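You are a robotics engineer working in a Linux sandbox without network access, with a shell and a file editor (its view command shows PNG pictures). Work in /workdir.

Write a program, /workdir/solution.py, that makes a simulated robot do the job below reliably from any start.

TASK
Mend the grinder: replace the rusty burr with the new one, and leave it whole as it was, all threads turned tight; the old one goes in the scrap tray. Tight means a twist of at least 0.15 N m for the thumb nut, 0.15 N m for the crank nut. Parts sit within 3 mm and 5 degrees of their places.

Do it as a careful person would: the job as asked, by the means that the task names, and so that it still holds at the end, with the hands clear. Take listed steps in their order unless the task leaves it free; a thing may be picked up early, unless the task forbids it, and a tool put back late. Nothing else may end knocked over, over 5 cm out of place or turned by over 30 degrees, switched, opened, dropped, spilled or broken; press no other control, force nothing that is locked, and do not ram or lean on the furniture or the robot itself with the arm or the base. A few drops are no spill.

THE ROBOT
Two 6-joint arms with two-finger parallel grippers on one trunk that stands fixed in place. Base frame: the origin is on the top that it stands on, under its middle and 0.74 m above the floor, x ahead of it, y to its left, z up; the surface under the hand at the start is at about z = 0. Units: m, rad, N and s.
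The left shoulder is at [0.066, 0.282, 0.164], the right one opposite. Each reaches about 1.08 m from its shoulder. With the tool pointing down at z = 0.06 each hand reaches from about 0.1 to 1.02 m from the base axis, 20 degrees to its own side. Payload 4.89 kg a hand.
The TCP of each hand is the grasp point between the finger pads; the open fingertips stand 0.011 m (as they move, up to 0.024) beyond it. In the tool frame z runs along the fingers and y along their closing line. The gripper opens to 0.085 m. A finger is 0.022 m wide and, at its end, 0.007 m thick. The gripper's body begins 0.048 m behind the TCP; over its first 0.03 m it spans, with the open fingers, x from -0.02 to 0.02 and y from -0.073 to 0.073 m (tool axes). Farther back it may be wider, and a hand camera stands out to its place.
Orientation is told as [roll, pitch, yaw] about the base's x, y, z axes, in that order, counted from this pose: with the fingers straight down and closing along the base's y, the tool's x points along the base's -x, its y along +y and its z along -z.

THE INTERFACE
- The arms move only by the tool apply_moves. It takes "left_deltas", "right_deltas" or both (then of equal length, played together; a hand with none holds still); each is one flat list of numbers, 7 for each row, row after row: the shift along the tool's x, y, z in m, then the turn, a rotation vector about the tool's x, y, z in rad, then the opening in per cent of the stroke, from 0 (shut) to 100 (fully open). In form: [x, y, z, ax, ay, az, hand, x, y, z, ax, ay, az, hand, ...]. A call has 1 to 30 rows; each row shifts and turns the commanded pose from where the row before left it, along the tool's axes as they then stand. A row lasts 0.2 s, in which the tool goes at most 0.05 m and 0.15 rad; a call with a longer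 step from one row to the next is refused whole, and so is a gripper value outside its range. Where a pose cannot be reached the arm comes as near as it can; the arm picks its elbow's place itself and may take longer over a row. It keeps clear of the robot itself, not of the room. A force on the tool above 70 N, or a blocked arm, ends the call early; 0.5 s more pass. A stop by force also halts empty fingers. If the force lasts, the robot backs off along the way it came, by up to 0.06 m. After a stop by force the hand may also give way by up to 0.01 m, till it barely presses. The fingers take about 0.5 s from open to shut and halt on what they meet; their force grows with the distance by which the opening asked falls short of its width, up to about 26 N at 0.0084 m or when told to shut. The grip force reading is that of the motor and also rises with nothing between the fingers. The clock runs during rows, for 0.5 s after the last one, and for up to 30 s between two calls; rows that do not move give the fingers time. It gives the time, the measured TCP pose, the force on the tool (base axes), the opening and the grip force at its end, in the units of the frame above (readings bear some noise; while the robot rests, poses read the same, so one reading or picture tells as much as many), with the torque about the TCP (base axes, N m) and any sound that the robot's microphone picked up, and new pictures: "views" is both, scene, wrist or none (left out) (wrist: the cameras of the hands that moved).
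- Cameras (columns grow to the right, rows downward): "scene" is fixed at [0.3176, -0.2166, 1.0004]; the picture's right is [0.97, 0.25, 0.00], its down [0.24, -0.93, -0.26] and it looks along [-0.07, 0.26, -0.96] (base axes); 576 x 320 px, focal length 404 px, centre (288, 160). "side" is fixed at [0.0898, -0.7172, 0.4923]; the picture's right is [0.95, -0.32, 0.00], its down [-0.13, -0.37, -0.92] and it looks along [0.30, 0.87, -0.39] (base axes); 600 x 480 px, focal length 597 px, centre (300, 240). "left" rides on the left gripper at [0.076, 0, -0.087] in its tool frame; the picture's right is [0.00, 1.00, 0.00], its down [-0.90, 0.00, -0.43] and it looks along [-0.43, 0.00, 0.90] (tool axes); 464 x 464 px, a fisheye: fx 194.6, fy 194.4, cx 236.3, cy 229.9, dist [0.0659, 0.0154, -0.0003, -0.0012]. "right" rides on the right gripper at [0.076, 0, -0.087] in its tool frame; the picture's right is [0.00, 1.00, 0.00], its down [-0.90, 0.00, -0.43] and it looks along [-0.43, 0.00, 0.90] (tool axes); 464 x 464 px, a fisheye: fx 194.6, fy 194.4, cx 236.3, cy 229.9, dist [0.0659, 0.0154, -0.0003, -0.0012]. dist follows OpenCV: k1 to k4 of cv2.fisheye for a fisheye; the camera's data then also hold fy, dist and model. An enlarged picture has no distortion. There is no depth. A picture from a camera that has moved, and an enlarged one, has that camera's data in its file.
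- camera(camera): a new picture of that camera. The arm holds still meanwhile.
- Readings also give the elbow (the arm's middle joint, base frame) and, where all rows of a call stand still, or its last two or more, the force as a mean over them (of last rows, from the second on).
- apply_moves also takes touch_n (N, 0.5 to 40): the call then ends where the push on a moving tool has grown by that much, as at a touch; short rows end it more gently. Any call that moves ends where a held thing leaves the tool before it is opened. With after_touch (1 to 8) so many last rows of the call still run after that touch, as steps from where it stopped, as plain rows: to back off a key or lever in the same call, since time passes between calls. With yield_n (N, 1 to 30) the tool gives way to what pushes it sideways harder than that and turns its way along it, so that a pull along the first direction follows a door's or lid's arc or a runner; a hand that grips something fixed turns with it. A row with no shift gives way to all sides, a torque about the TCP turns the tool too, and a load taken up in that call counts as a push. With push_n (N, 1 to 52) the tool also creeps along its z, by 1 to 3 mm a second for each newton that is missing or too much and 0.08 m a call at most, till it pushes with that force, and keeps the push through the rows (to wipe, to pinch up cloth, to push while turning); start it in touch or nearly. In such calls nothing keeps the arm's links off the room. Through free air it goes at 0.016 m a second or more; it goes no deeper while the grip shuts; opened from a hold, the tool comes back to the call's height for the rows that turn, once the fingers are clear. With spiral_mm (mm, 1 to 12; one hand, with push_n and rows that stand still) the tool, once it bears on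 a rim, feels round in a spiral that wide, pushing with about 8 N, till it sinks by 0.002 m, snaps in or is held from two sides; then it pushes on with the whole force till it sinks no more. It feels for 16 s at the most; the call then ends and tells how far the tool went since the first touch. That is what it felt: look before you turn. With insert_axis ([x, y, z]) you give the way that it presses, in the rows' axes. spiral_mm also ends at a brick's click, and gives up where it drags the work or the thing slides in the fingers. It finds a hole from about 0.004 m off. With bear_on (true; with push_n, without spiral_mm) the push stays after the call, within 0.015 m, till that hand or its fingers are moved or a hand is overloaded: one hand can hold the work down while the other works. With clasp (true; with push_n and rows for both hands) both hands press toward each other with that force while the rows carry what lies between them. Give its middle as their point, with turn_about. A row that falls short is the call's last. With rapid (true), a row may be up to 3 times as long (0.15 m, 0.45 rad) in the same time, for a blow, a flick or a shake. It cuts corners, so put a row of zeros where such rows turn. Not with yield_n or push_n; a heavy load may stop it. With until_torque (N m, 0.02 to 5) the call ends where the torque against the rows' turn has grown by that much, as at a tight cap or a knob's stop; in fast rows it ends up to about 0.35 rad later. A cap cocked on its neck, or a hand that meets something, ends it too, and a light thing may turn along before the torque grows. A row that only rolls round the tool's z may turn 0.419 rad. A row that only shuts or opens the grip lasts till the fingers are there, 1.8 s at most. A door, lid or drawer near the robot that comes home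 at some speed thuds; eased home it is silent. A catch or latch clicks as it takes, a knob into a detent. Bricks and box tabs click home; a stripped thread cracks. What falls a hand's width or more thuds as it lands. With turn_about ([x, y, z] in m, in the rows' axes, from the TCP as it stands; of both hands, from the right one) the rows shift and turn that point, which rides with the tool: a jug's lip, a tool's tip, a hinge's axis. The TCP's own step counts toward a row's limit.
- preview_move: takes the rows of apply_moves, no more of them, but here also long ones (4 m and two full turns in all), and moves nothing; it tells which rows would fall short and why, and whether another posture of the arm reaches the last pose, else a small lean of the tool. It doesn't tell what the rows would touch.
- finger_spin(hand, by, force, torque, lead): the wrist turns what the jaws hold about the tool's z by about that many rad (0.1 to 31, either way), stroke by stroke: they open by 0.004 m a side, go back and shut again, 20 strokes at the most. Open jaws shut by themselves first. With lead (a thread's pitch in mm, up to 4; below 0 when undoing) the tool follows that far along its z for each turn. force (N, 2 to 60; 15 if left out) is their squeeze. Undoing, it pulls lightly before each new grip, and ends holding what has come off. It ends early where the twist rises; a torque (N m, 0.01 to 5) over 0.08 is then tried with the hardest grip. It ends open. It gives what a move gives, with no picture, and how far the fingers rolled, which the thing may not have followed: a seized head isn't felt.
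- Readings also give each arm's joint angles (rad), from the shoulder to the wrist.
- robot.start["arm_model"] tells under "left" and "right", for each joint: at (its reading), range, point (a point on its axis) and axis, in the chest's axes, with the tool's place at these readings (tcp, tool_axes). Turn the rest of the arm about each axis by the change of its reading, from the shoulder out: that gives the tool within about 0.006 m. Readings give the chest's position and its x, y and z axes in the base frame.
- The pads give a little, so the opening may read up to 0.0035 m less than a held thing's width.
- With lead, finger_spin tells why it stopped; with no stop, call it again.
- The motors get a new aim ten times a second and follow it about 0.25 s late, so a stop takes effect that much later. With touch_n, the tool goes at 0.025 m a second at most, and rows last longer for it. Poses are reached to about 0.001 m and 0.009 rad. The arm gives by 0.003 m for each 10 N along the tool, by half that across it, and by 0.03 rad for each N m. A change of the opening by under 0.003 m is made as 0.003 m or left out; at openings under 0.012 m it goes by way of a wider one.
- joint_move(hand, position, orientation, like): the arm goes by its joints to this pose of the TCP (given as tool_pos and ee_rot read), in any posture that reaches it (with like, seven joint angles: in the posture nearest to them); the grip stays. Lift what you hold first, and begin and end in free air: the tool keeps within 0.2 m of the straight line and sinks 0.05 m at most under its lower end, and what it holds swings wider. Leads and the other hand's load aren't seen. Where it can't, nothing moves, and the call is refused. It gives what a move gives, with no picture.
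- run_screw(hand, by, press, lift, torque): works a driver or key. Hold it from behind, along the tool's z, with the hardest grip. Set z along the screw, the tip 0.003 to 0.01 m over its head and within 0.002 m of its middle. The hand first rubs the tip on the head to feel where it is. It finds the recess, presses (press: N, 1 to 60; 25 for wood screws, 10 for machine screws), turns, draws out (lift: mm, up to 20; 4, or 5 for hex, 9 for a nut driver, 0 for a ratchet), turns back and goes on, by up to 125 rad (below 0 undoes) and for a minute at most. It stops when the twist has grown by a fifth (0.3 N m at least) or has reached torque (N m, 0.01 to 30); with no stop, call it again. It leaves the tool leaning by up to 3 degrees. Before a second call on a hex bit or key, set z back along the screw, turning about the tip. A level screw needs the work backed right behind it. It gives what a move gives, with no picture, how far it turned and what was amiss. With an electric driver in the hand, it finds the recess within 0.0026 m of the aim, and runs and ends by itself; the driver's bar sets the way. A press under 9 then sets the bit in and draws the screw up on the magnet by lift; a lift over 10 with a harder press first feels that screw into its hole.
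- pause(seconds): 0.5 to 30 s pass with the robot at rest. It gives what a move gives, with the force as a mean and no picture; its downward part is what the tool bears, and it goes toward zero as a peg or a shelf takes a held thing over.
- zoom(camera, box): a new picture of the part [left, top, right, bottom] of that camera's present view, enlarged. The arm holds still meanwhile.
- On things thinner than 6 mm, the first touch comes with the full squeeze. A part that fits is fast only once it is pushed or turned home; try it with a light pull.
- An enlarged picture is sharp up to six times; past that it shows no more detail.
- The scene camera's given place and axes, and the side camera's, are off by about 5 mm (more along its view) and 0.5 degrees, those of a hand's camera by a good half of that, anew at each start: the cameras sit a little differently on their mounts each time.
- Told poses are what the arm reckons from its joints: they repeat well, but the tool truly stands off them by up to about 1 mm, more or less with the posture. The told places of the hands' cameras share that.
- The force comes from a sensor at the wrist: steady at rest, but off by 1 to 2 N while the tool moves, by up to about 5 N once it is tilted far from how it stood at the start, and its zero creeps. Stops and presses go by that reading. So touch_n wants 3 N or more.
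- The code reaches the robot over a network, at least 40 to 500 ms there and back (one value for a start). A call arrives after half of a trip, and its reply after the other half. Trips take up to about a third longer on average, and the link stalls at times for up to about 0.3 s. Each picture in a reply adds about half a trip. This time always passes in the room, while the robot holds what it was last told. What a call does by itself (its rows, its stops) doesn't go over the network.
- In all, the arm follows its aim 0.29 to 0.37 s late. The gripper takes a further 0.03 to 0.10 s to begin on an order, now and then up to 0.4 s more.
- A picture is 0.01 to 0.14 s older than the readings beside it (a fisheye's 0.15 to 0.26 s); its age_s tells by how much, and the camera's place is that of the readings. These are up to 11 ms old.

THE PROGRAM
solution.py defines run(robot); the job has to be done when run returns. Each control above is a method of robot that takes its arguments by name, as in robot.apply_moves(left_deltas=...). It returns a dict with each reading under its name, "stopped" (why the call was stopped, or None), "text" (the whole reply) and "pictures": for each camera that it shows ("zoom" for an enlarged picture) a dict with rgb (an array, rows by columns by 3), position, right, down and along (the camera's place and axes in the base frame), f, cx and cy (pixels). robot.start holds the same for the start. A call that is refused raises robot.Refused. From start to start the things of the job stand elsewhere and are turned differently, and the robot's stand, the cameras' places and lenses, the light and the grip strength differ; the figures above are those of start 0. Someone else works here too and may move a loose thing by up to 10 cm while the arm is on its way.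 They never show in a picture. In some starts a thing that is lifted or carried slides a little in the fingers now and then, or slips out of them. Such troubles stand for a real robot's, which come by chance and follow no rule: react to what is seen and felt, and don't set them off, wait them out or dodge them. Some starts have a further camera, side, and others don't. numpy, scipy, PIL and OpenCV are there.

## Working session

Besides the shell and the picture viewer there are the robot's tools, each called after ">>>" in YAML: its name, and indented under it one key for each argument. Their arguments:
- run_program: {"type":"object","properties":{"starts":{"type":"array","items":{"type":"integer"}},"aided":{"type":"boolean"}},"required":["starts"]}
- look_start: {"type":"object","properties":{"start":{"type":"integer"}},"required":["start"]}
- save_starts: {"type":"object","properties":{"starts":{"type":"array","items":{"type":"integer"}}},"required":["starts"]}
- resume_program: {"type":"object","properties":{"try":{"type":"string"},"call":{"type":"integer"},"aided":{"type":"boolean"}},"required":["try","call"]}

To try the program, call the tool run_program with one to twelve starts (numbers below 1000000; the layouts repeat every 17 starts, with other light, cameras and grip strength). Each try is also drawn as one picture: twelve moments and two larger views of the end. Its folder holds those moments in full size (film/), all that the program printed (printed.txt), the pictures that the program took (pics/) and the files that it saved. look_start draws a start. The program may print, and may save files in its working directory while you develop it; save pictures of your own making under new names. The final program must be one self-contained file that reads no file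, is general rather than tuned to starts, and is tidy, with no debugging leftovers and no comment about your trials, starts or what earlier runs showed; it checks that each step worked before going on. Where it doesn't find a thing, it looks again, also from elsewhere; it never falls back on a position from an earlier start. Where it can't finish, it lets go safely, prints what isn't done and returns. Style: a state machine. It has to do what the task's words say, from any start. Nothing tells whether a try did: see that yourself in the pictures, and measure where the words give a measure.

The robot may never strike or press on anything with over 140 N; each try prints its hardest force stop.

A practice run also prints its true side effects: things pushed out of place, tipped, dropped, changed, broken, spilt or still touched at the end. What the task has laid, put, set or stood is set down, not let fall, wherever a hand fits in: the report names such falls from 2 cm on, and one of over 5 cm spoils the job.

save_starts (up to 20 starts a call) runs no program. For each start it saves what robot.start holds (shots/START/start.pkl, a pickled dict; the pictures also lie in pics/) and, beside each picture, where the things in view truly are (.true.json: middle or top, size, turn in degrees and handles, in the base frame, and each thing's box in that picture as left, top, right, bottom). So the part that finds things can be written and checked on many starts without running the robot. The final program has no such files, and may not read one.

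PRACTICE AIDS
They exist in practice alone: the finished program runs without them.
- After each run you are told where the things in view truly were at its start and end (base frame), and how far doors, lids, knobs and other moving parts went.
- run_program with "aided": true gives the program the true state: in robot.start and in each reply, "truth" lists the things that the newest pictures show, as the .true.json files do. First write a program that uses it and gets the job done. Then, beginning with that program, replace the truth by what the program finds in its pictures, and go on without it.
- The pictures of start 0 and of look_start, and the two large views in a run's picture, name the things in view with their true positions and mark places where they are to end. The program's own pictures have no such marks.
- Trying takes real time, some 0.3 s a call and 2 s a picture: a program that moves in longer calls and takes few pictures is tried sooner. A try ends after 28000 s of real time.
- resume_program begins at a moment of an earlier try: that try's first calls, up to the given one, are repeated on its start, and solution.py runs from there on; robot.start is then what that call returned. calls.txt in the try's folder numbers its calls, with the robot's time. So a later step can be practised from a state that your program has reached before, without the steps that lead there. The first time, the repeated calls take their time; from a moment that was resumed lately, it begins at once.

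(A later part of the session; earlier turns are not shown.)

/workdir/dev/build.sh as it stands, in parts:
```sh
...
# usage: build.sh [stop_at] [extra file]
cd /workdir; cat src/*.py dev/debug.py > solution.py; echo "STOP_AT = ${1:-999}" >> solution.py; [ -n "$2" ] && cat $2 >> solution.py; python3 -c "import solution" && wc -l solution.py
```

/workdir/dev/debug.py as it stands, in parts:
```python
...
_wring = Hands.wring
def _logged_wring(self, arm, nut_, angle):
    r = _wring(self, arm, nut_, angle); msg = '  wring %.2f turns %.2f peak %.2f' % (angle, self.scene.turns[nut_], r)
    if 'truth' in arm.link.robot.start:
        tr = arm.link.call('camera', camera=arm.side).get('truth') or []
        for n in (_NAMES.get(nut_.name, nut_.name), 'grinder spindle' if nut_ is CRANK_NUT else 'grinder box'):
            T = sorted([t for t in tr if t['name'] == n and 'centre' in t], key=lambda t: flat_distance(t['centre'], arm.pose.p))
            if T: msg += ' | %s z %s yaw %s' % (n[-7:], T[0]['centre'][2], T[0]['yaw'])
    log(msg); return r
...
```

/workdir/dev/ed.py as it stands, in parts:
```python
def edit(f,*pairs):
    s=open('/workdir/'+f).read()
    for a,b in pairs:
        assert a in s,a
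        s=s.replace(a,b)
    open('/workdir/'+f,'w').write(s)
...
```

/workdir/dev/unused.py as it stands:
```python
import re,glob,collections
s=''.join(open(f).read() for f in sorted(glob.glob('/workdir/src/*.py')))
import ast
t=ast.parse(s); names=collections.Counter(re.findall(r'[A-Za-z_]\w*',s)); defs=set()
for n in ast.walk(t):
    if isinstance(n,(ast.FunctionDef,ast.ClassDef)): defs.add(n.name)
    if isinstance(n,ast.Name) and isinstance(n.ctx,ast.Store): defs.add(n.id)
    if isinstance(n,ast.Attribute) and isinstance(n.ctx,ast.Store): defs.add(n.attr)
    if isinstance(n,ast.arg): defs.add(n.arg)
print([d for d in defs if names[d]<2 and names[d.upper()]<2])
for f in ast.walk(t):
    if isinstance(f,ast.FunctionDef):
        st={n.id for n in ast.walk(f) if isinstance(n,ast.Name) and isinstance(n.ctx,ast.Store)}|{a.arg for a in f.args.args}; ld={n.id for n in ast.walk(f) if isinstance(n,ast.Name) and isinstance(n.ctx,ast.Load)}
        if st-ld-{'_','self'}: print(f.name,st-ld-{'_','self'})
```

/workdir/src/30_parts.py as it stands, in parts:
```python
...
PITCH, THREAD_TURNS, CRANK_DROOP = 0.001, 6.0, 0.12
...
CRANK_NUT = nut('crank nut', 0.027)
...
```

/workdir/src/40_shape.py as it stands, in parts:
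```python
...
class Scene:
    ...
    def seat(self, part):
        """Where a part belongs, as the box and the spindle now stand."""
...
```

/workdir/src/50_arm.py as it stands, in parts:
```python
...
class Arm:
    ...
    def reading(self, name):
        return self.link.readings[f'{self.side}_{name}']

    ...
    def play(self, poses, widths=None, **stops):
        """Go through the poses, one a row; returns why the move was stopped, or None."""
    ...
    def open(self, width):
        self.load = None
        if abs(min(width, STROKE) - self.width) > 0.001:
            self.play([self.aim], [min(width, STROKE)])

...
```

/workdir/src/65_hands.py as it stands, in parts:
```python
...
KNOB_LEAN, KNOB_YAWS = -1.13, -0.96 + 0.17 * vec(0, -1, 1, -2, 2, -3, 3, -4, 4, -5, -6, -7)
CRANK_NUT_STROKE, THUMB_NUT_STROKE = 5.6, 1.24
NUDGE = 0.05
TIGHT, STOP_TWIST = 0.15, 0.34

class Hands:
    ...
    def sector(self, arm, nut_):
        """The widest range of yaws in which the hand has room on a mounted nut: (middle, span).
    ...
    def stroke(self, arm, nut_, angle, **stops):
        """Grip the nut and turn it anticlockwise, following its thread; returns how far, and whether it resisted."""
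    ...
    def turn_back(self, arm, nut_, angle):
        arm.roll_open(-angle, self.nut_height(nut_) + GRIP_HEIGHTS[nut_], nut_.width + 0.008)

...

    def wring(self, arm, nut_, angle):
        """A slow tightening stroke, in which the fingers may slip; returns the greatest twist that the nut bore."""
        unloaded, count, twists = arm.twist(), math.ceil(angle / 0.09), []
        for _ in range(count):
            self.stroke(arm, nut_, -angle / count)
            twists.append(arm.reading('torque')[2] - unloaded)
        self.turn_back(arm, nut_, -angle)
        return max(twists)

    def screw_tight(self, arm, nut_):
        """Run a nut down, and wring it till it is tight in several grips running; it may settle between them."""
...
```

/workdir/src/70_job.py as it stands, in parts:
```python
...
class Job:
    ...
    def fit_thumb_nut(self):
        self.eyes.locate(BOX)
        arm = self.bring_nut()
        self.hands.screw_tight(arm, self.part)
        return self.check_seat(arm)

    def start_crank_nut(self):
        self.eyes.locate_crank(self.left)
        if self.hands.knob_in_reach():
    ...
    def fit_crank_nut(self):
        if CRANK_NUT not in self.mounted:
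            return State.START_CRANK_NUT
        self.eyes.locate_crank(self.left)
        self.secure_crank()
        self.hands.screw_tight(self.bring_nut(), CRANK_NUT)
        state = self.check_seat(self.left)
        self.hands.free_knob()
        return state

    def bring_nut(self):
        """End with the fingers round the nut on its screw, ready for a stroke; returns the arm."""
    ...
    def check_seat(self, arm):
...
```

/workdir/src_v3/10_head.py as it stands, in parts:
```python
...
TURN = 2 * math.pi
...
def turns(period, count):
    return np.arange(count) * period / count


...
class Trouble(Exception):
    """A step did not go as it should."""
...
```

```bash
cd /workdir
python3 - <<'E'
exec(open('dev/ed.py').read())
s=open('src/65_hands.py').read()
i=s.index('    def wring(')
s=s[:i]+'''    def run_down(self, arm, nut_):
        """Turn a nut briskly till it is near its seat."""
        _, span = self.sector(arm, nut_)
        while (to_go := (THREAD_TURNS - 0.2 - self.scene.turns[nut_]) * TURN) > 0.1:
            done, resisted = self.stroke(arm, nut_, -min(span, to_go), until_torque=STOP_TWIST)
            self.turn_back(arm, nut_, done)
            if resisted:
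                break

    def wring(self, arm, nut_, enough=math.inf):
        """A slow tightening stroke, in which the fingers may slip; returns the greatest twist that the nut bore."""
        if self.scene.turns[nut_] > THREAD_TURNS + 3:
            raise Trouble(f'the {nut_.name} does not grow tight')
        angle = min(self.sector(arm, nut_)[1], 0.7)
        unloaded, count, twists = arm.twist(), math.ceil(angle / 0.09), []
        while len(twists) < count and max(twists, default=0.0) < enough:
            self.stroke(arm, nut_, -angle / count)
            twists.append(arm.reading('torque')[2] - unloaded)
        self.turn_back(arm, nut_, -angle * len(twists) / count)
        return max(twists)

    def centre_crank(self, arm):
        """On its way down the crank nut drags the spindle to one end of the crank's play.

        A quick turn back from the seat drags it toward the other end, so that slow wringing leaves it midway.
        """
        twist = 0.0
        while twist < SEATING_TWIST:
            twist = self.wring(arm, CRANK_NUT, SEATING_TWIST)
        self.turn_back(arm, CRANK_NUT, BACK_TURN)
        self.stroke(arm, CRANK_NUT, BACK_TURN)
        self.turn_back(arm, CRANK_NUT, 0.0)

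    def tighten(self, arm, nut_):
        """Wring a nut till it is tight in several grips running; it may settle between them."""
        twists = [0.0]
        while min(twists[-3:]) < 1.3 * TIGHT and min(twists[-10:]) < TIGHT:
            twists.append(self.wring(arm, nut_))
        self.scene.turns[nut_] = THREAD_TURNS
'''
s=s.replace("TIGHT, STOP_TWIST = 0.15, 0.34","SEATING_TWIST, TIGHT, STOP_TWIST = 0.08, 0.15, 0.34")
s=s.replace("CRANK_NUT_STROKE, THUMB_NUT_STROKE = 5.6, 1.24","CRANK_NUT_STROKE, THUMB_NUT_STROKE, BACK_TURN = 5.6, 1.24, 1.05")
open('src/65_hands.py','w').write(s)
edit('src/70_job.py',("        self.hands.screw_tight(arm, self.part)\n","        self.hands.run_down(arm, self.part)\n        self.hands.tighten(arm, self.part)\n"),
("        self.hands.screw_tight(self.bring_nut(), CRANK_NUT)\n        state = self.check_seat(self.left)\n",
"        arm = self.bring_nut()\n        self.hands.run_down(arm, CRANK_NUT)\n        self.hands.centre_crank(arm)\n        self.hands.tighten(arm, CRANK_NUT)\n        state = self.check_seat(arm)\n"))
edit('dev/debug.py',("def _logged_wring(self, arm, nut_, angle):\n    r = _wring(self, arm, nut_, angle)","def _logged_wring(self, arm, nut_, angle=math.inf):\n    r = _wring(self, arm, nut_, angle)"))
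E
grep -n "screw_tight\|wring" dev/dry.py dev/mc.py dev/x_drop.py src/*.py; cat dev/x_drop.py; sed -n 1,80p dev/dry.py
```

```text
src/65_hands.py:441:    def wring(self, arm, nut_, enough=math.inf):
src/65_hands.py:456:        A quick turn back from the seat drags it toward the other end, so that slow wringing leaves it midway.
src/65_hands.py:460:            twist = self.wring(arm, CRANK_NUT, SEATING_TWIST)
src/65_hands.py:469:            twists.append(self.wring(arm, nut_))
_D = dict(rng=None, plan=None, seen={}, left=None)
_take = Arm.take
def _take2(self, part):
    if _D['rng'] is None:
        _D['rng'] = r = np.random.default_rng(int(abs(sum(self.link.robot.start['right_tool_pos']) + sum(self.link.robot.start['pictures']['scene']['position'])) * 1e5))
        C = [(p, n) for p in (CRANK_NUT, CRANK, *THUMB_NUTS, HOPPER) for n in (1, 2)] + [(OLD_BURR, 1), (NEW_BURR, 1), (NEW_BURR, 1)]
        _D['plan'] = [C[i] for i in r.choice(len(C), 3, replace=False)]
    if self.load is None:
        n = _D['seen'][part] = _D['seen'].get(part, 0) + 1
        _D['left'] = int(_D['rng'].integers(3, 16)) if (part, n) in _D['plan'] else None
    _take(self, part)
Arm.take = _take2
_play = Arm.play
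def _play2(self, poses, widths=None, **stops):
    if self.load and _D['left'] is not None and widths is None and not stops:
        k = _D['left']; _D['left'] -= len(poses)
        if _D['left'] <= 0:
            _D['left'] = None; k = max(k, 1); log('DROP', self.load.name, poses[k - 1].p)
            _play(self, poses[:k], [0.0] * max(k - 2, 0) + [self.span + .006] * min(k, 2)); _play(self, [self.aim] * 3, [self.span + .006] * 3); _play(self, [self.aim], [0.0])
            return 'dropped'
    return _play(self, poses, widths, **stops)
Arm.play = _play2
def print(*a):
    log('PRINT', *a)
    if str(a[0]).startswith(('The g', 'Not')): _print(str(a[0])[:60])
"""planner dry run: ideal robot, eyes replaced by a known world"""
exec(open('/workdir/dev/vt.py').read())
import time, traceback
class Fake:
    class Refused(Exception): pass
    def __init__(self,s):
        self.start=pickle.load(open(f'/workdir/shots/{s}/start.pkl','rb')); self.r=dict(self.start); self.calls=0; self.rows=0; self.job=None; self.r['stopped']=None
    def pose(self,h): return Pose(vec(*self.r[h+'_tool_pos']),Rotation.from_euler('xyz',self.r[h+'_ee_rot']).as_matrix()@TOOL_DOWN)
    def apply_moves(self,left_deltas=None,right_deltas=None,**k):
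        h='left' if left_deltas else 'right'; D=np.reshape(left_deltas or right_deltas,(-1,7)); p=self.pose(h); self.calls+=1; self.rows+=len(D)
        arm=self.job.arms[h=='right']
        for d in D:
            roll=np.abs(d[3:5]).max()<1e-4 and np.abs(d[:2]).max()<1e-4
            if np.linalg.norm(d[:3])>.05 or np.linalg.norm(d[3:6])>(.419 if roll else .15): raise RuntimeError(('row too long',d))
            p=p@Pose(d[:3],rotation(d[3:6]))
        self.r[h+'_tool_pos']=list(p.p); self.r[h+'_ee_rot']=list(Rotation.from_matrix(p.R@TOOL_DOWN).as_euler('xyz'))
        w=D[-1,6]/100*.085; self.r[h+"_opening"]=w if w>0 else arm.span
        self.r['stopped']='torque' if 'until_torque' in k and self.job.scene.turns[self.job.part]>6.1 else None
        self.r[h+'_torque']=[0,0,.3*(w==0 and self.job.scene.turns.get(self.job.part,0)>6)]
        return dict(self.r)
    empty=False
    def pause(self,**k): self.calls+=1; self.r['stopped']=None; return dict(self.r)
    def camera(self,camera): self.calls+=1; return dict(self.r)
    def zoom(self,camera,box): self.calls+=1; return dict(self.r,pictures=dict(zoom=self.start['pictures'][camera]))
def world(s):
    T=pickle.load(open('/workdir/dev/truth.pkl','rb'))[s]; W={}
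    g=lambda n,dy=0: Pose.upright(at_height(T[n]['centre'],0),math.radians(T[n]['yaw']+dy))
    W[BOX]=g('grinder box',45); W[TRAY]=g('scrap tray'); W[BOARD]=g('spares board')
    return T,W
LEAF={}
def make(s,verbose=False):
    rb=Fake(s); job=Job(rb); rb.job=job; e=job.eyes; T,W=world(s); P=job.poses
    W[LEAFLET]=Pose(*pickle.load(open('/workdir/dev/leaf.pkl','rb'))[s])
    job.T=T; job.true={}
    def scan(things):
        for arm in e.arms[::-1]: arm.travel(LOOKOUTS[0][arm.side])
        return {t:W[t] for t in things}
    e.scan=scan
    def locate(thing,arm=None): e.look(at_height(P[thing].p,e.outline(thing).points[0,2]),.29,.115,arm)
    e.locate=locate
    st=dict(first=True)
    def locate_crank(arm):
        locate(BOX,arm)
        if st['first']: e.point_crank(math.radians(T['grinder crank']['yaw'])); st['first']=False
    e.locate_crank=locate_crank
    sw=job.hands.swing_crank
    def swing_crank(yaw): sw(yaw); e.point_crank(yaw)
    job.hands.swing_crank=swing_crank
    e.locate_spindle=lambda arm:(locate(BOX,arm),e.look(P[SPINDLE].p,.15,.02,arm))
    def locate_screw(arm,n): seat=job.scene.seat(n); arm.look_down(at_height(seat.p,STUD_TOP if n in THUMB_NUTS else SPINDLE_TOP),.15,.02); return seat
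    e.locate_screw=locate_screw
    def calibrate(arm):
        n=Pose.upright(P[CRANK_NUT].p); ne=arm.neutral_yaw(n.p)
        for turn,o in CALIBRATION_VIEWS: arm.travel(tool_pose(n.spun(ne+turn).apply(o),ne+turn))
    e.calibrate=calibrate
    e.sight=lambda *a,**k:None; e.measure_load=lambda *a:None
    b=T['burr']; job.true[NEW_BURR]=NEW_BURR.lying(rotation(UP*math.radians(b['yaw'])),at_height(b['centre'],.01))
    if b['tilt']>3:
        out=unit(at_height(vec(*b['centre'])-W[BOARD].p,0)); l=W[BOARD].R.T@out; i=int(abs(l[1])>abs(l[0])); out=W[BOARD].R[:,i]*np.sign(l[i]); t=math.radians(b['tilt'])
        job.true[NEW_BURR]=NEW_BURR.lying(swing(UP,UP*math.cos(t)+out*math.sin(t))@rotation(UP*math.radians(b['yaw'])),at_height(b['centre'],0))
    ins=e.inspect
    def inspect(part,guess):
        global resolve,all_round_match
        tr=job.true.pop(part,None) or guess
        resolve=lambda *a:(tr,1.0); all_round_match=lambda *a:1.0
        r=ins(part,tr)
        if not r[1]: print('   inspect false',part.name,e.possible(part,tr))
        return tr,1.0
    e.inspect=inspect
    e.hunt=lambda part,last:(e.look(at_height(last.p,0),.32,.1),e.confirm(part,last))[1]
    nd,ps=job.hands.nudge,job.hands.pushes; last={}
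    def pushes(part):
        for r in ps(part): last['way']=unit(r[-1].p-r[-2].p); yield r
    def nudge(part):
        nd(part); job.true[part]=p=P[part].shifted(last['way']*NUDGE*.9)
        if part is CRANK and p.tilt>2.5: job.true[part]=part.lying(rotation(UP*p.yaw)@part.rests[1],at_height(p.apply(part.middle),0))
    job.hands.pushes=pushes; job.hands.nudge=nudge
    return job
def go(job,until=None,verbose=False):
    while job.state is not State.DONE and not (until and until(job)):
```

```bash
cd /workdir && export OMP_NUM_THREADS=1 && timeout 500 python3 dev/dry.py 0,13 2>&1 | tail -8; cat src/*.py > solution.py; python3 dev/unused.py 2>&1 | tail -5; awk 'length>120' solution.py | head; sed -n 1,40p solution.py; grep -n "open(\|pickle\|import " solution.py | grep -v "\.open(\|def open"
```

```text
start 0
The grinder is mended.
  calls 954 rows 4066 troubles 0 8s [('l', 'f', np.float64(0.47)), ('r', 'f', np.float64(1.24)), ('l', 's', np.float64(1.24))]
start 13
The grinder is mended.
  calls 942 rows 3866 troubles 0 7s [('l', 'f', np.float64(1.24)), ('l', 's', np.float64(1.24))]
['__add__', '__matmul__']
seen_from {'eye'}
edges {'eye'}
"""Mend the coffee grinder: swap the rusty burr for the new one and rebuild the grinder.

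The job is a state machine (class Job). Every part is found with the hand cameras by
fitting its edges, is measured again in the fingers before it is put on, and every
step is checked by sight or by feel before the next begins.
"""
import copy
import itertools
import math
from dataclasses import dataclass
from enum import Enum, auto
from functools import cached_property, partial

import cv2
import numpy as np
from scipy.optimize import least_squares
from scipy.spatial.transform import Rotation

# ---------------------------------------------------------------- geometry

UP = np.array([0.0, 0.0, 1.0])
TOOL_DOWN = np.diag([-1.0, 1.0, -1.0])
TURN = 2 * math.pi


def vec(*values):
    return np.array(values, float)


def unit(v):
    return v / max(np.linalg.norm(v), 1e-12)


def heading(angle):
    return vec(math.cos(angle), math.sin(angle), 0)


def bearing(v):
    return math.atan2(v[1], v[0])

7:import copy
8:import itertools
9:import math
10:from dataclasses import dataclass
11:from enum import Enum, auto
12:from functools import cached_property, partial
14:import cv2
15:import numpy as np
16:from scipy.optimize import least_squares
17:from scipy.spatial.transform import Rotation
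996:    def roll_open(self, angle, height, width):
1945:        arm.roll_open(-angle, self.nut_height(nut_) + GRIP_HEIGHTS[nut_], nut_.width + 0.008)
```

```bash
cd /workdir && rm -rf src_v4 && cp -r src src_v4; df -h /workdir | tail -1
```

```text
/dev/vda        252G   11G   71G  14% /
```

>>> run_program:
  starts: [204,205,206,207,208,209,210,211,213,214,215,217]

```text
start 204: the program ran to its end; ended at 2287 s after 1313 calls; force stops 0; side effects: none; picture: runs/034_start204/film.png
truly, at the start (base frame, m): grinder box middle [0.234, 0.092, 0.053], turned -80.0 degrees; grounds box middle [0.209, 0.087, 0.035], turned -80.0 degrees; grinder spindle middle [0.234, 0.091, 0.137], turned -125.0 degrees; burr middle [0.399, 0.339, 0.02], turned -50.0 degrees; grinder hopper middle [0.234, 0.092, 0.133], turned -35.0 degrees; grinder crank middle [0.209, 0.056, 0.207], turned -125.0 degrees; thumb nut middle [0.167, 0.139, 0.101], turned -80.0 degrees; thumb nut middle [0.301, 0.045, 0.101], turned -80.0 degrees; crank nut middle [0.233, 0.091, 0.205], turned -125.0 degrees; rusty burr middle [0.234, 0.092, 0.107], turned -125.0 degrees; grinder scrap top [0.352, -0.165, 0.004], turned -99.0 degrees
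truly, at the end (base frame, m): grinder box middle [0.232, 0.091, 0.053], turned -80.0 degrees; grounds box middle [0.207, 0.088, 0.035], turned -80.0 degrees; grinder spindle middle [0.232, 0.092, 0.137], turned -130.0 degrees; burr middle [0.232, 0.091, 0.107], turned -131.0 degrees; grinder hopper middle [0.232, 0.092, 0.133], turned -35.0 degrees; grinder crank middle [0.207, 0.057, 0.207], turned -125.0 degrees; thumb nut middle [0.164, 0.138, 0.101], turned -11.0 degrees; thumb nut middle [0.299, 0.045, 0.101], turned -15.0 degrees; crank nut middle [0.231, 0.092, 0.204], turned 88.0 degrees; rusty burr middle [0.353, -0.164, 0.019], turned 22.0 degrees; grinder scrap top [0.352, -0.165, 0.004], turned -99.0 degrees; spares board middle [0.322, 0.34, 0.013], turned -105.0 degrees
The grinder is mended.

start 205: the program ran to its end; ended at 2126 s after 1349 calls; force stops 0; side effects: none; picture: runs/034_start205/film.png
truly, at the start (base frame, m): grinder box middle [0.257, 0.024, 0.053], turned -132.0 degrees; grounds box middle [0.238, 0.041, 0.035], turned -132.0 degrees; grinder spindle middle [0.256, 0.024, 0.137], turned -177.0 degrees; burr middle [0.283, 0.326, 0.025], turned 9.0 degrees; grinder hopper middle [0.257, 0.024, 0.133], turned -87.0 degrees; grinder crank middle [0.214, 0.022, 0.207], turned -177.0 degrees; thumb nut middle [0.253, 0.106, 0.101], turned -132.0 degrees; thumb nut middle [0.261, -0.058, 0.101], turned -132.0 degrees; crank nut middle [0.256, 0.024, 0.205], turned -177.0 degrees; rusty burr middle [0.256, 0.024, 0.107], turned -177.0 degrees; grinder scrap top [0.268, -0.205, 0.004], turned -122.0 degrees; grinder leaflet middle [0.563, 0.094, 0.133], turned -103.0 degrees
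truly, at the end (base frame, m): grinder box middle [0.255, 0.024, 0.053], turned -132.0 degrees; grounds box middle [0.236, 0.041, 0.035], turned -132.0 degrees; grinder spindle middle [0.254, 0.024, 0.137], turned 179.0 degrees; burr middle [0.255, 0.024, 0.107], turned -92.0 degrees; grinder hopper middle [0.254, 0.025, 0.133], turned -87.0 degrees; grinder crank middle [0.211, 0.021, 0.207], turned -175.0 degrees; thumb nut middle [0.25, 0.106, 0.101], turned -20.0 degrees; thumb nut middle [0.259, -0.058, 0.101], turned -65.0 degrees; crank nut middle [0.253, 0.024, 0.205], turned -68.0 degrees; rusty burr middle [0.268, -0.205, 0.019], turned 0.0 degrees; grinder scrap top [0.268, -0.205, 0.004], turned -122.0 degrees
The grinder is mended.

start 206: the program ran to its end; ended at 2033 s after 1312 calls; force stops 0; side effects: none; picture: runs/034_start206/film.png
truly, at the start (base frame, m): grinder box middle [0.39, 0.055, 0.053], turned -143.0 degrees; grounds box middle [0.375, 0.075, 0.035], turned -143.0 degrees; burr middle [0.287, 0.335, 0.022], turned 2.0 degrees; grinder hopper middle [0.39, 0.055, 0.133], turned -98.0 degrees; grinder crank middle [0.347, 0.061, 0.207], turned 172.0 degrees; thumb nut middle [0.401, 0.137, 0.101], turned -143.0 degrees; thumb nut middle [0.379, -0.026, 0.101], turned -143.0 degrees; crank nut middle [0.389, 0.055, 0.205], turned 172.0 degrees; rusty burr middle [0.39, 0.055, 0.107], turned 172.0 degrees; grinder scrap top [0.372, -0.158, 0.004], turned -89.0 degrees; scrap tray middle [0.372, -0.158, 0.013], turned -89.0 degrees; grinder leaflet middle [0.636, 0.079, 0.133], turned -87.0 degrees
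truly, at the end (base frame, m): grinder box middle [0.388, 0.056, 0.053], turned -143.0 degrees; grounds box middle [0.372, 0.076, 0.035], turned -143.0 degrees; grinder spindle middle [0.387, 0.056, 0.137], turned 168.0 degrees; burr middle [0.387, 0.056, 0.107], turned 77.0 degrees; grinder hopper middle [0.387, 0.057, 0.133], turned -98.0 degrees; grinder crank middle [0.345, 0.062, 0.207], turned 173.0 degrees; thumb nut middle [0.399, 0.137, 0.101], turned -87.0 degrees; thumb nut middle [0.376, -0.025, 0.101], turned 126.0 degrees; crank nut middle [0.387, 0.056, 0.205], turned 6.0 degrees; rusty burr middle [0.374, -0.157, 0.019], turned -22.0 degrees; grinder scrap top [0.372, -0.158, 0.004], turned -89.0 degrees; spares board middle [0.363, 0.333, 0.013], turned -70.0 degrees
truly, parts that move: brown mailer right outer wall turns from 90 (shut) to 0 (open) degrees: 0 at the start, 0 to 0 on the way, 0 at the end
The grinder is mended.

start 207: the program ran to its end; ended at 2235 s after 1356 calls; force stops 0; side effects: none; picture: runs/034_start207/film.png
truly, at the start (base frame, m): grinder box middle [0.254, -0.021, 0.053], turned -62.0 degrees; grounds box middle [0.232, -0.033, 0.035], turned -62.0 degrees; grinder spindle middle [0.254, -0.021, 0.137], turned -107.0 degrees; burr middle [0.351, 0.301, 0.025], turned -140.0 degrees; grinder hopper middle [0.254, -0.021, 0.133], turned -17.0 degrees; grinder crank middle [0.242, -0.062, 0.207], turned -107.0 degrees; thumb nut middle [0.175, 0.002, 0.101], turned -62.0 degrees; thumb nut middle [0.333, -0.044, 0.101], turned -62.0 degrees; crank nut middle [0.254, -0.022, 0.205], turned -107.0 degrees; rusty burr middle [0.254, -0.021, 0.107], turned -107.0 degrees; grinder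 scrap top [0.374, -0.305, 0.004], turned -104.0 degrees; grinder leaflet middle [0.666, 0.046, 0.133], turned -81.0 degrees; scrap tray middle [0.374, -0.305, 0.013], turned -104.0 degrees
truly, at the end (base frame, m): grinder box middle [0.253, -0.021, 0.053], turned -62.0 degrees; grounds box middle [0.23, -0.033, 0.035], turned -62.0 degrees; grinder spindle middle [0.253, -0.021, 0.137], turned -110.0 degrees; burr middle [0.253, -0.021, 0.107], turned -110.0 degrees; grinder hopper middle [0.253, -0.021, 0.133], turned -17.0 degrees; grinder crank middle [0.241, -0.062, 0.207], turned -107.0 degrees; thumb nut middle [0.174, 0.002, 0.101], turned -168.0 degrees; thumb nut middle [0.331, -0.045, 0.101], turned 163.0 degrees; crank nut middle [0.253, -0.021, 0.204], turned -24.0 degrees; rusty burr middle [0.374, -0.305, 0.019], turned 45.0 degrees; grinder scrap top [0.374, -0.305, 0.004], turned -104.0 degrees; scrap tray middle [0.374, -0.305, 0.013], turned -104.0 degrees; spares board middle [0.329, 0.228, 0.013], turned -68.0 degrees
The grinder is mended.

start 208: the program ran to its end; ended at 2435 s after 1312 calls; force stops 0; side effects: none; picture: runs/034_start208/film.png
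truly, at the start (base frame, m): grinder box middle [0.176, 0.062, 0.053], turned -93.0 degrees; grounds box middle [0.151, 0.063, 0.035], turned -93.0 degrees; grinder spindle middle [0.176, 0.062, 0.137], turned -138.0 degrees; burr middle [0.238, 0.278, 0.021], turned -86.0 degrees; grinder hopper middle [0.176, 0.062, 0.133], turned -48.0 degrees; grinder crank middle [0.145, 0.033, 0.207], turned -138.0 degrees; thumb nut middle [0.122, 0.123, 0.101], turned -93.0 degrees; thumb nut middle [0.231, 0.001, 0.101], turned -93.0 degrees; crank nut middle [0.176, 0.061, 0.205], turned -138.0 degrees; rusty burr middle [0.176, 0.062, 0.107], turned -138.0 degrees; grinder scrap top [0.306, -0.27, 0.004], turned -113.0 degrees; grinder leaflet middle [0.556, 0.035, 0.133], turned -101.0 degrees; scrap tray middle [0.306, -0.27, 0.013], turned -113.0 degrees
truly, at the end (base frame, m): grinder box middle [0.175, 0.062, 0.053], turned -93.0 degrees; grounds box middle [0.15, 0.063, 0.035], turned -94.0 degrees; grinder spindle middle [0.175, 0.062, 0.137], turned -142.0 degrees; burr middle [0.175, 0.062, 0.107], turned -143.0 degrees; grinder hopper middle [0.175, 0.062, 0.133], turned -48.0 degrees; grinder crank middle [0.144, 0.033, 0.207], turned -137.0 degrees; thumb nut middle [0.12, 0.123, 0.101], turned -44.0 degrees; thumb nut middle [0.23, 0.001, 0.101], turned 128.0 degrees; crank nut middle [0.175, 0.062, 0.204], turned 99.0 degrees; rusty burr middle [0.307, -0.27, 0.019], turned 45.0 degrees; grinder scrap top [0.306, -0.27, 0.004], turned -113.0 degrees; scrap tray middle [0.306, -0.27, 0.013], turned -113.0 degrees; spares board middle [0.309, 0.258, 0.013], turned -112.0 degrees
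The grinder is mended.

start 209: the program ran to its end; ended at 2482 s after 1390 calls; force stops 0; side effects: none; picture: runs/034_start209/film.png
truly, at the start (base frame, m): grinder box middle [0.384, 0.148, 0.053], turned -51.0 degrees; grounds box middle [0.364, 0.132, 0.035], turned -51.0 degrees; grinder spindle middle [0.384, 0.148, 0.137], turned -96.0 degrees; burr middle [0.371, 0.411, 0.025], turned -9.0 degrees; grinder hopper middle [0.384, 0.148, 0.133], turned -6.0 degrees; grinder crank middle [0.379, 0.105, 0.207], turned -96.0 degrees; thumb nut middle [0.302, 0.157, 0.101], turned -51.0 degrees; thumb nut middle [0.465, 0.139, 0.101], turned -51.0 degrees; crank nut middle [0.384, 0.147, 0.205], turned -96.0 degrees; rusty burr middle [0.384, 0.148, 0.107], turned -96.0 degrees; grinder scrap top [0.322, -0.121, 0.004], turned -82.0 degrees
truly, at the end (base frame, m): grinder box middle [0.383, 0.147, 0.053], turned -51.0 degrees; grounds box middle [0.363, 0.132, 0.035], turned -52.0 degrees; burr middle [0.383, 0.147, 0.107], turned -103.0 degrees; grinder hopper middle [0.383, 0.148, 0.133], turned -6.0 degrees; grinder crank middle [0.378, 0.105, 0.207], turned -97.0 degrees; thumb nut middle [0.301, 0.156, 0.101], turned 36.0 degrees; thumb nut middle [0.464, 0.138, 0.101], turned -141.0 degrees; crank nut middle [0.383, 0.147, 0.204], turned 88.0 degrees; rusty burr middle [0.321, -0.121, 0.019], turned 22.0 degrees; grinder scrap top [0.322, -0.121, 0.004], turned -82.0 degrees; spares board middle [0.317, 0.355, 0.013], turned -89.0 degrees
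truly, parts that move: brown mailer left outer wall turns from 90 (shut) to 0 (open) degrees: 0 at the start, 0 to 0 on the way, 0 at the end; brown mailer right outer wall turns from 90 (shut) to 0 (open) degrees: 0 at the start, 0 to 0 on the way, 0 at the end; brown mailer left inner wall turns from 90 (shut) to 0 (open) degrees: 0 at the start, 0 to 0 on the way, 0 at the end
SCRAP_OLD_BURR: the rusty burr is not in the right fingers
The grinder is mended.

start 210: the program ran to its end; ended at 2042 s after 1340 calls; force stops 0; side effects: none; picture: runs/034_start210/film.png
truly, at the start (base frame, m): grinder box middle [0.354, 0.062, 0.053], turned -119.0 degrees; grounds box middle [0.333, 0.074, 0.035], turned -119.0 degrees; grinder spindle middle [0.354, 0.062, 0.137], turned -164.0 degrees; burr middle [0.401, 0.374, 0.025], turned 39.0 degrees; grinder hopper middle [0.354, 0.062, 0.133], turned -74.0 degrees; grinder crank middle [0.313, 0.05, 0.207], turned -164.0 degrees; thumb nut middle [0.332, 0.141, 0.101], turned -119.0 degrees; thumb nut middle [0.377, -0.016, 0.101], turned -119.0 degrees; crank nut middle [0.354, 0.062, 0.205], turned -164.0 degrees; rusty burr middle [0.354, 0.062, 0.107], turned -164.0 degrees; grinder scrap top [0.331, -0.153, 0.004], turned -89.0 degrees; grinder leaflet middle [0.616, 0.09, 0.133], turned -86.0 degrees; scrap tray middle [0.331, -0.153, 0.013], turned -89.0 degrees
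truly, at the end (base frame, m): grinder box middle [0.352, 0.062, 0.053], turned -118.0 degrees; grounds box middle [0.33, 0.074, 0.035], turned -119.0 degrees; grinder spindle middle [0.353, 0.062, 0.137], turned -168.0 degrees; burr middle [0.353, 0.063, 0.107], turned 11.0 degrees; grinder hopper middle [0.353, 0.062, 0.133], turned -74.0 degrees; grinder crank middle [0.312, 0.05, 0.207], turned -163.0 degrees; thumb nut middle [0.329, 0.141, 0.101], turned -82.0 degrees; thumb nut middle [0.376, -0.016, 0.101], turned 20.0 degrees; crank nut middle [0.352, 0.062, 0.204], turned -151.0 degrees; rusty burr middle [0.331, -0.154, 0.019], turned -45.0 degrees; grinder scrap top [0.331, -0.153, 0.004], turned -89.0 degrees; spares board middle [0.382, 0.401, 0.013], turned -101.0 degrees
The grinder is mended.

start 211: the program ran to its end; ended at 2418 s after 1319 calls; force stops 0; side effects: none; picture: runs/034_start211/film.png
truly, at the start (base frame, m): grinder box middle [0.302, 0.062, 0.053], turned -73.0 degrees; grounds box middle [0.279, 0.055, 0.035], turned -73.0 degrees; grinder spindle middle [0.302, 0.062, 0.137], turned -118.0 degrees; burr middle [0.36, 0.276, 0.025], turned -43.0 degrees; grinder hopper middle [0.302, 0.062, 0.133], turned -28.0 degrees; grinder crank middle [0.282, 0.024, 0.207], turned -118.0 degrees; thumb nut middle [0.23, 0.1, 0.101], turned -73.0 degrees; thumb nut middle [0.375, 0.024, 0.101], turned -73.0 degrees; crank nut middle [0.302, 0.062, 0.205], turned -118.0 degrees; rusty burr middle [0.302, 0.062, 0.107], turned -118.0 degrees; grinder scrap top [0.394, -0.224, 0.004], turned -70.0 degrees; spares board middle [0.324, 0.284, 0.013], turned -116.0 degrees; grinder leaflet middle [0.664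, -0.014, 0.133], turned -77.0 degrees
truly, at the end (base frame, m): grinder box middle [0.3, 0.062, 0.053], turned -73.0 degrees; grounds box middle [0.276, 0.055, 0.035], turned -73.0 degrees; grinder spindle middle [0.3, 0.063, 0.137], turned -124.0 degrees; burr middle [0.301, 0.062, 0.107], turned -35.0 degrees; grinder hopper middle [0.301, 0.063, 0.133], turned -28.0 degrees; grinder crank middle [0.28, 0.025, 0.207], turned -119.0 degrees; thumb nut middle [0.228, 0.101, 0.101], turned -105.0 degrees; thumb nut middle [0.373, 0.024, 0.101], turned 142.0 degrees; crank nut middle [0.3, 0.062, 0.204], turned 100.0 degrees; rusty burr middle [0.395, -0.224, 0.019], turned 22.0 degrees; grinder scrap top [0.394, -0.224, 0.004], turned -70.0 degrees; scrap tray middle [0.394, -0.224, 0.013], turned -70.0 degrees; spares board middle [0.324, 0.284, 0.013], turned -116.0 degrees
truly, parts that move: brown mailer left outer wall turns from 90 (shut) to 0 (open) degrees: 0 at the start, 0 to 0 on the way, 0 at the end; brown mailer right outer wall turns from 90 (shut) to 0 (open) degrees: 0 at the start, 0 to 0 on the way, 0 at the end; brown mailer left inner wall turns from 90 (shut) to 0 (open) degrees: 0 at the start, 0 to 0 on the way, 0 at the end; brown mailer right inner wall turns from 90 (shut) to 0 (open) degrees: 0 at the start, 0 to 0 on the way, 0 at the end
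The grinder is mended.

start 213: the program ran to its end; ended at 2157 s after 1332 calls; force stops 0; side effects: none; picture: runs/034_start213/film.png
truly, at the start (base frame, m): grinder box middle [0.158, 0.127, 0.053], turned -67.0 degrees; grounds box middle [0.135, 0.117, 0.035], turned -67.0 degrees; grinder spindle middle [0.158, 0.127, 0.137], turned -112.0 degrees; burr middle [0.22, 0.387, 0.025], turned -164.0 degrees; grinder hopper middle [0.158, 0.127, 0.133], turned -22.0 degrees; grinder crank middle [0.142, 0.087, 0.207], turned -112.0 degrees; thumb nut middle [0.082, 0.158, 0.101], turned -67.0 degrees; thumb nut middle [0.234, 0.096, 0.101], turned -67.0 degrees; crank nut middle [0.157, 0.126, 0.205], turned -112.0 degrees; rusty burr middle [0.158, 0.127, 0.107], turned -112.0 degrees; grinder scrap top [0.304, -0.077, 0.004], turned -100.0 degrees
truly, at the end (base frame, m): grinder box middle [0.157, 0.127, 0.053], turned -67.0 degrees; grounds box middle [0.134, 0.118, 0.035], turned -67.0 degrees; grinder spindle middle [0.158, 0.127, 0.137], turned -118.0 degrees; burr middle [0.158, 0.126, 0.107], turned 151.0 degrees; grinder hopper middle [0.158, 0.127, 0.133], turned -22.0 degrees; grinder crank middle [0.141, 0.087, 0.207], turned -113.0 degrees; thumb nut middle [0.081, 0.157, 0.101], turned -87.0 degrees; thumb nut middle [0.233, 0.096, 0.101], turned -172.0 degrees; crank nut middle [0.157, 0.126, 0.205], turned -23.0 degrees; rusty burr middle [0.304, -0.077, 0.019], turned 22.0 degrees; grinder scrap top [0.304, -0.077, 0.004], turned -100.0 degrees; spares board middle [0.243, 0.336, 0.013], turned -77.0 degrees; grinder leaflet middle [0.579, 0.155, 0.133], turned -85.0 degrees
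truly, parts that move: brown mailer lid turns from 90 (shut) to 0 (open) degrees: -0 at the start, -0 to -0 on the way, -0 at the end
The grinder is mended.

start 214: the program ran to its end; ended at 2563 s after 1359 calls; force stops 0; side effects: none; picture: runs/034_start214/film.png
truly, at the start (base frame, m): grinder box middle [0.329, 0.038, 0.053], turned -91.0 degrees; grounds box middle [0.304, 0.038, 0.035], turned -91.0 degrees; grinder spindle middle [0.329, 0.037, 0.137], turned -136.0 degrees; burr middle [0.368, 0.309, 0.025], turned -80.0 degrees; grinder hopper middle [0.329, 0.038, 0.133], turned -46.0 degrees; grinder crank middle [0.298, 0.008, 0.207], turned -136.0 degrees; thumb nut middle [0.273, 0.097, 0.101], turned -91.0 degrees; thumb nut middle [0.386, -0.022, 0.101], turned -91.0 degrees; crank nut middle [0.329, 0.037, 0.205], turned -136.0 degrees; rusty burr middle [0.329, 0.037, 0.107], turned -136.0 degrees; grinder scrap top [0.393, -0.193, 0.004], turned -92.0 degrees; scrap tray middle [0.393, -0.193, 0.013], turned -92.0 degrees; grinder leaflet middle [0.621, 0.107, 0.133], turned -95.0 degrees
truly, at the end (base frame, m): grinder box middle [0.328, 0.038, 0.053], turned -91.0 degrees; grounds box middle [0.303, 0.039, 0.035], turned -91.0 degrees; grinder spindle middle [0.328, 0.038, 0.137], turned -140.0 degrees; burr middle [0.328, 0.038, 0.107], turned -141.0 degrees; grinder hopper middle [0.328, 0.038, 0.133], turned -46.0 degrees; grinder crank middle [0.297, 0.007, 0.207], turned -135.0 degrees; thumb nut middle [0.271, 0.097, 0.101], turned 142.0 degrees; thumb nut middle [0.385, -0.021, 0.101], turned 141.0 degrees; crank nut middle [0.327, 0.037, 0.205], turned 52.0 degrees; rusty burr middle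 [0.392, -0.193, 0.019], turned -45.0 degrees; grinder scrap top [0.393, -0.193, 0.004], turned -92.0 degrees; spares board middle [0.399, 0.324, 0.013], turned -115.0 degrees; scrap tray middle [0.393, -0.193, 0.013], turned -92.0 degrees
truly, parts that move: brown mailer right inner wall turns from 90 (shut) to 0 (open) degrees: 0 at the start, 0 to 0 on the way, 0 at the end
PUT_ON: the crank is not in the left fingers
The grinder is mended.

start 215: the program ran to its end; ended at 2149 s after 1294 calls; force stops 0; side effects: none; picture: runs/034_start215/film.png
truly, at the start (base frame, m): grinder box middle [0.199, 0.055, 0.053], turned -155.0 degrees; grounds box middle [0.189, 0.078, 0.035], turned -155.0 degrees; grinder spindle middle [0.199, 0.055, 0.137], turned 160.0 degrees; burr middle [0.212, 0.3, 0.025], turned -43.0 degrees; grinder hopper middle [0.199, 0.055, 0.133], turned -110.0 degrees; grinder crank middle [0.159, 0.07, 0.207], turned 160.0 degrees; thumb nut middle [0.227, 0.132, 0.101], turned -155.0 degrees; thumb nut middle [0.172, -0.022, 0.101], turned -155.0 degrees; crank nut middle [0.199, 0.055, 0.205], turned 160.0 degrees; rusty burr middle [0.199, 0.055, 0.107], turned 160.0 degrees; grinder scrap top [0.243, -0.175, 0.004], turned -52.0 degrees; grinder leaflet middle [0.538, 0.061, 0.133], turned -82.0 degrees
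truly, at the end (base frame, m): grinder box middle [0.198, 0.057, 0.053], turned -155.0 degrees; grounds box middle [0.186, 0.08, 0.035], turned -155.0 degrees; grinder spindle middle [0.198, 0.057, 0.137], turned 154.0 degrees; burr middle [0.198, 0.057, 0.107], turned 153.0 degrees; grinder hopper middle [0.198, 0.056, 0.133], turned -110.0 degrees; grinder crank middle [0.159, 0.072, 0.208], turned 159.0 degrees; thumb nut middle [0.225, 0.134, 0.101], turned -175.0 degrees; thumb nut middle [0.17, -0.02, 0.101], turned 109.0 degrees; crank nut middle [0.198, 0.057, 0.204], turned -50.0 degrees; rusty burr middle [0.243, -0.175, 0.019], turned -90.0 degrees; grinder scrap top [0.243, -0.175, 0.004], turned -52.0 degrees
The grinder is mended.

start 217: the program ran to its end; ended at 2050 s after 1344 calls; force stops 0; side effects: none; picture: runs/034_start217/film.png
truly, at the start (base frame, m): grinder box middle [0.373, 0.021, 0.053], turned -150.0 degrees; grounds box middle [0.361, 0.042, 0.035], turned -150.0 degrees; grinder spindle middle [0.373, 0.021, 0.137], turned 165.0 degrees; burr middle [0.406, 0.187, 0.025], turned 60.0 degrees; grinder hopper middle [0.373, 0.021, 0.133], turned -105.0 degrees; grinder crank middle [0.332, 0.032, 0.207], turned 165.0 degrees; thumb nut middle [0.395, 0.1, 0.101], turned -150.0 degrees; thumb nut middle [0.352, -0.058, 0.101], turned -150.0 degrees; crank nut middle [0.373, 0.021, 0.205], turned 165.0 degrees; rusty burr middle [0.373, 0.021, 0.107], turned 165.0 degrees; grinder scrap top [0.337, -0.209, 0.004], turned -108.0 degrees; grinder leaflet middle [0.689, -0.016, 0.133], turned -100.0 degrees; scrap tray middle [0.337, -0.209, 0.013], turned -108.0 degrees
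truly, at the end (base frame, m): grinder box middle [0.371, 0.022, 0.053], turned -151.0 degrees; grounds box middle [0.359, 0.044, 0.035], turned -150.0 degrees; grinder spindle middle [0.372, 0.022, 0.137], turned 160.0 degrees; burr middle [0.372, 0.022, 0.107], turned -111.0 degrees; grinder hopper middle [0.372, 0.022, 0.133], turned -105.0 degrees; grinder crank middle [0.331, 0.033, 0.207], turned 165.0 degrees; thumb nut middle [0.394, 0.101, 0.101], turned 14.0 degrees; thumb nut middle [0.349, -0.057, 0.101], turned 107.0 degrees; crank nut middle [0.372, 0.022, 0.204], turned 26.0 degrees; rusty burr middle [0.337, -0.209, 0.019], turned -45.0 degrees; grinder scrap top [0.337, -0.209, 0.004], turned -108.0 degrees; scrap tray middle [0.337, -0.209, 0.013], turned -108.0 degrees; spares board middle [0.36, 0.239, 0.013], turned -98.0 degrees
The grinder is mended.
```

```bash
cd /workdir; ls runs/034_start204 | head; n=$(grep -n until_torque runs/034_start204/calls.txt | tail -1 | cut -d: -f1); sed -n "$n,+32p" runs/034_start204/calls.txt | cut -c1-200
```

```text
calls.txt
film
film.png
pics
printed.txt
solution.pysed: -e expression #1, char 1: unknown command: ','
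```

View /workdir/runs/034_start204/film.png

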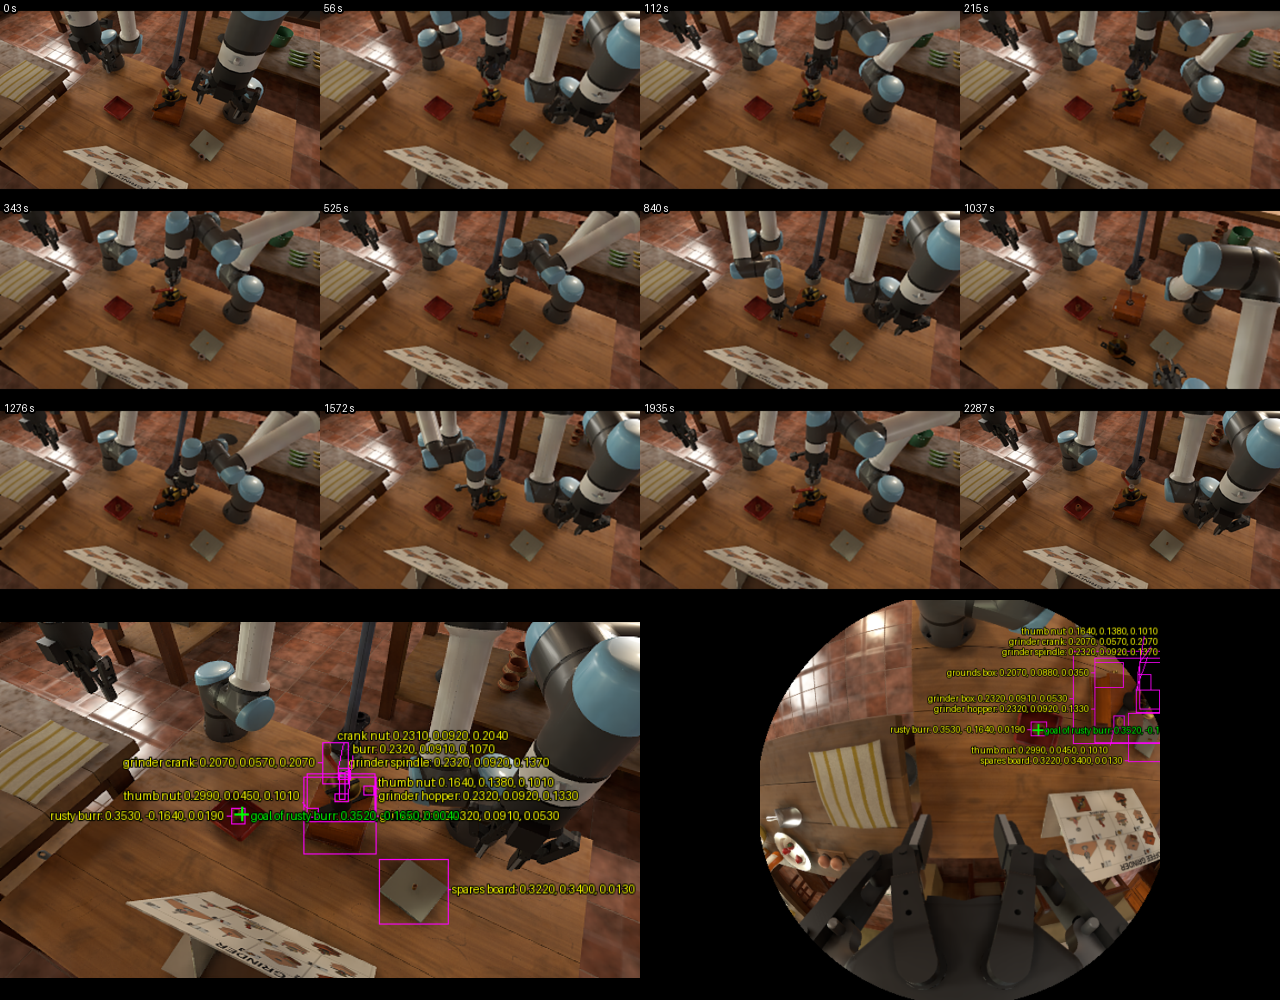

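```bash
cd /workdir && tail -175 runs/034_start204/calls.txt | head -60 | cut -c1-100 | awk '{printf "%s; ", $0} END {print ""}'
```

```text
1139 1996.2 s apply_moves; 1140 1997.4 s apply_moves; 1141 1998.6 s pause; 1142 1999.6 s apply_moves; 1143 2000.8 s pause; 1144 2002.0 s apply_moves; 1145 2003.2 s pause; 1146 2004.2 s apply_moves; 1147 2005.5 s apply_moves; 1148 2006.7 s pause; 1149 2010.5 s apply_moves; 1150 2014.8 s apply_moves; 1151 2016.1 s apply_moves; 1152 2017.3 s pause; 1153 2021.0 s apply_moves; 1154 2022.4 s apply_moves; 1155 2026.6 s apply_moves; 1156 2027.9 s apply_moves; 1157 2029.2 s pause; 1158 2032.9 s apply_moves; 1159 2037.2 s apply_moves; 1160 2038.5 s apply_moves; 1161 2039.8 s pause; 1162 2043.5 s apply_moves; 1163 2045.0 s apply_moves; 1164 2049.1 s apply_moves; 1165 2050.3 s apply_moves; 1166 2051.6 s pause; 1167 2055.3 s apply_moves; 1168 2059.6 s apply_moves; 1169 2060.9 s apply_moves; 1170 2062.2 s pause; 1171 2065.9 s apply_moves; 1172 2067.3 s apply_moves; 1173 2071.4 s apply_moves; 1174 2072.8 s apply_moves; 1175 2074.1 s pause; 1176 2076.5 s apply_moves; 1177 2078.0 s apply_moves; 1178 2080.7 s apply_moves; 1179 2081.9 s pause; 1180 2083.4 s apply_moves; 1181 2084.7 s apply_moves; 1182 2085.9 s apply_moves; 1183 2087.2 s apply_moves; 1184 2088.5 s apply_moves; 1185 2089.7 s apply_moves; 1186 2091.0 s apply_moves; 1187 2092.3 s apply_moves; 1188 2094.0 s apply_moves; 1189 2095.2 s pause; 1190 2096.7 s apply_moves; 1191 2098.0 s apply_moves; 1192 2099.3 s apply_moves; 1193 2100.6 s apply_moves; 1194 2101.9 s apply_moves; 1195 2103.1 s apply_moves; 1196 2104.8 s apply_moves; 1197 2106.5 s apply_moves; 1198 2108.4 s apply_moves; 
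```

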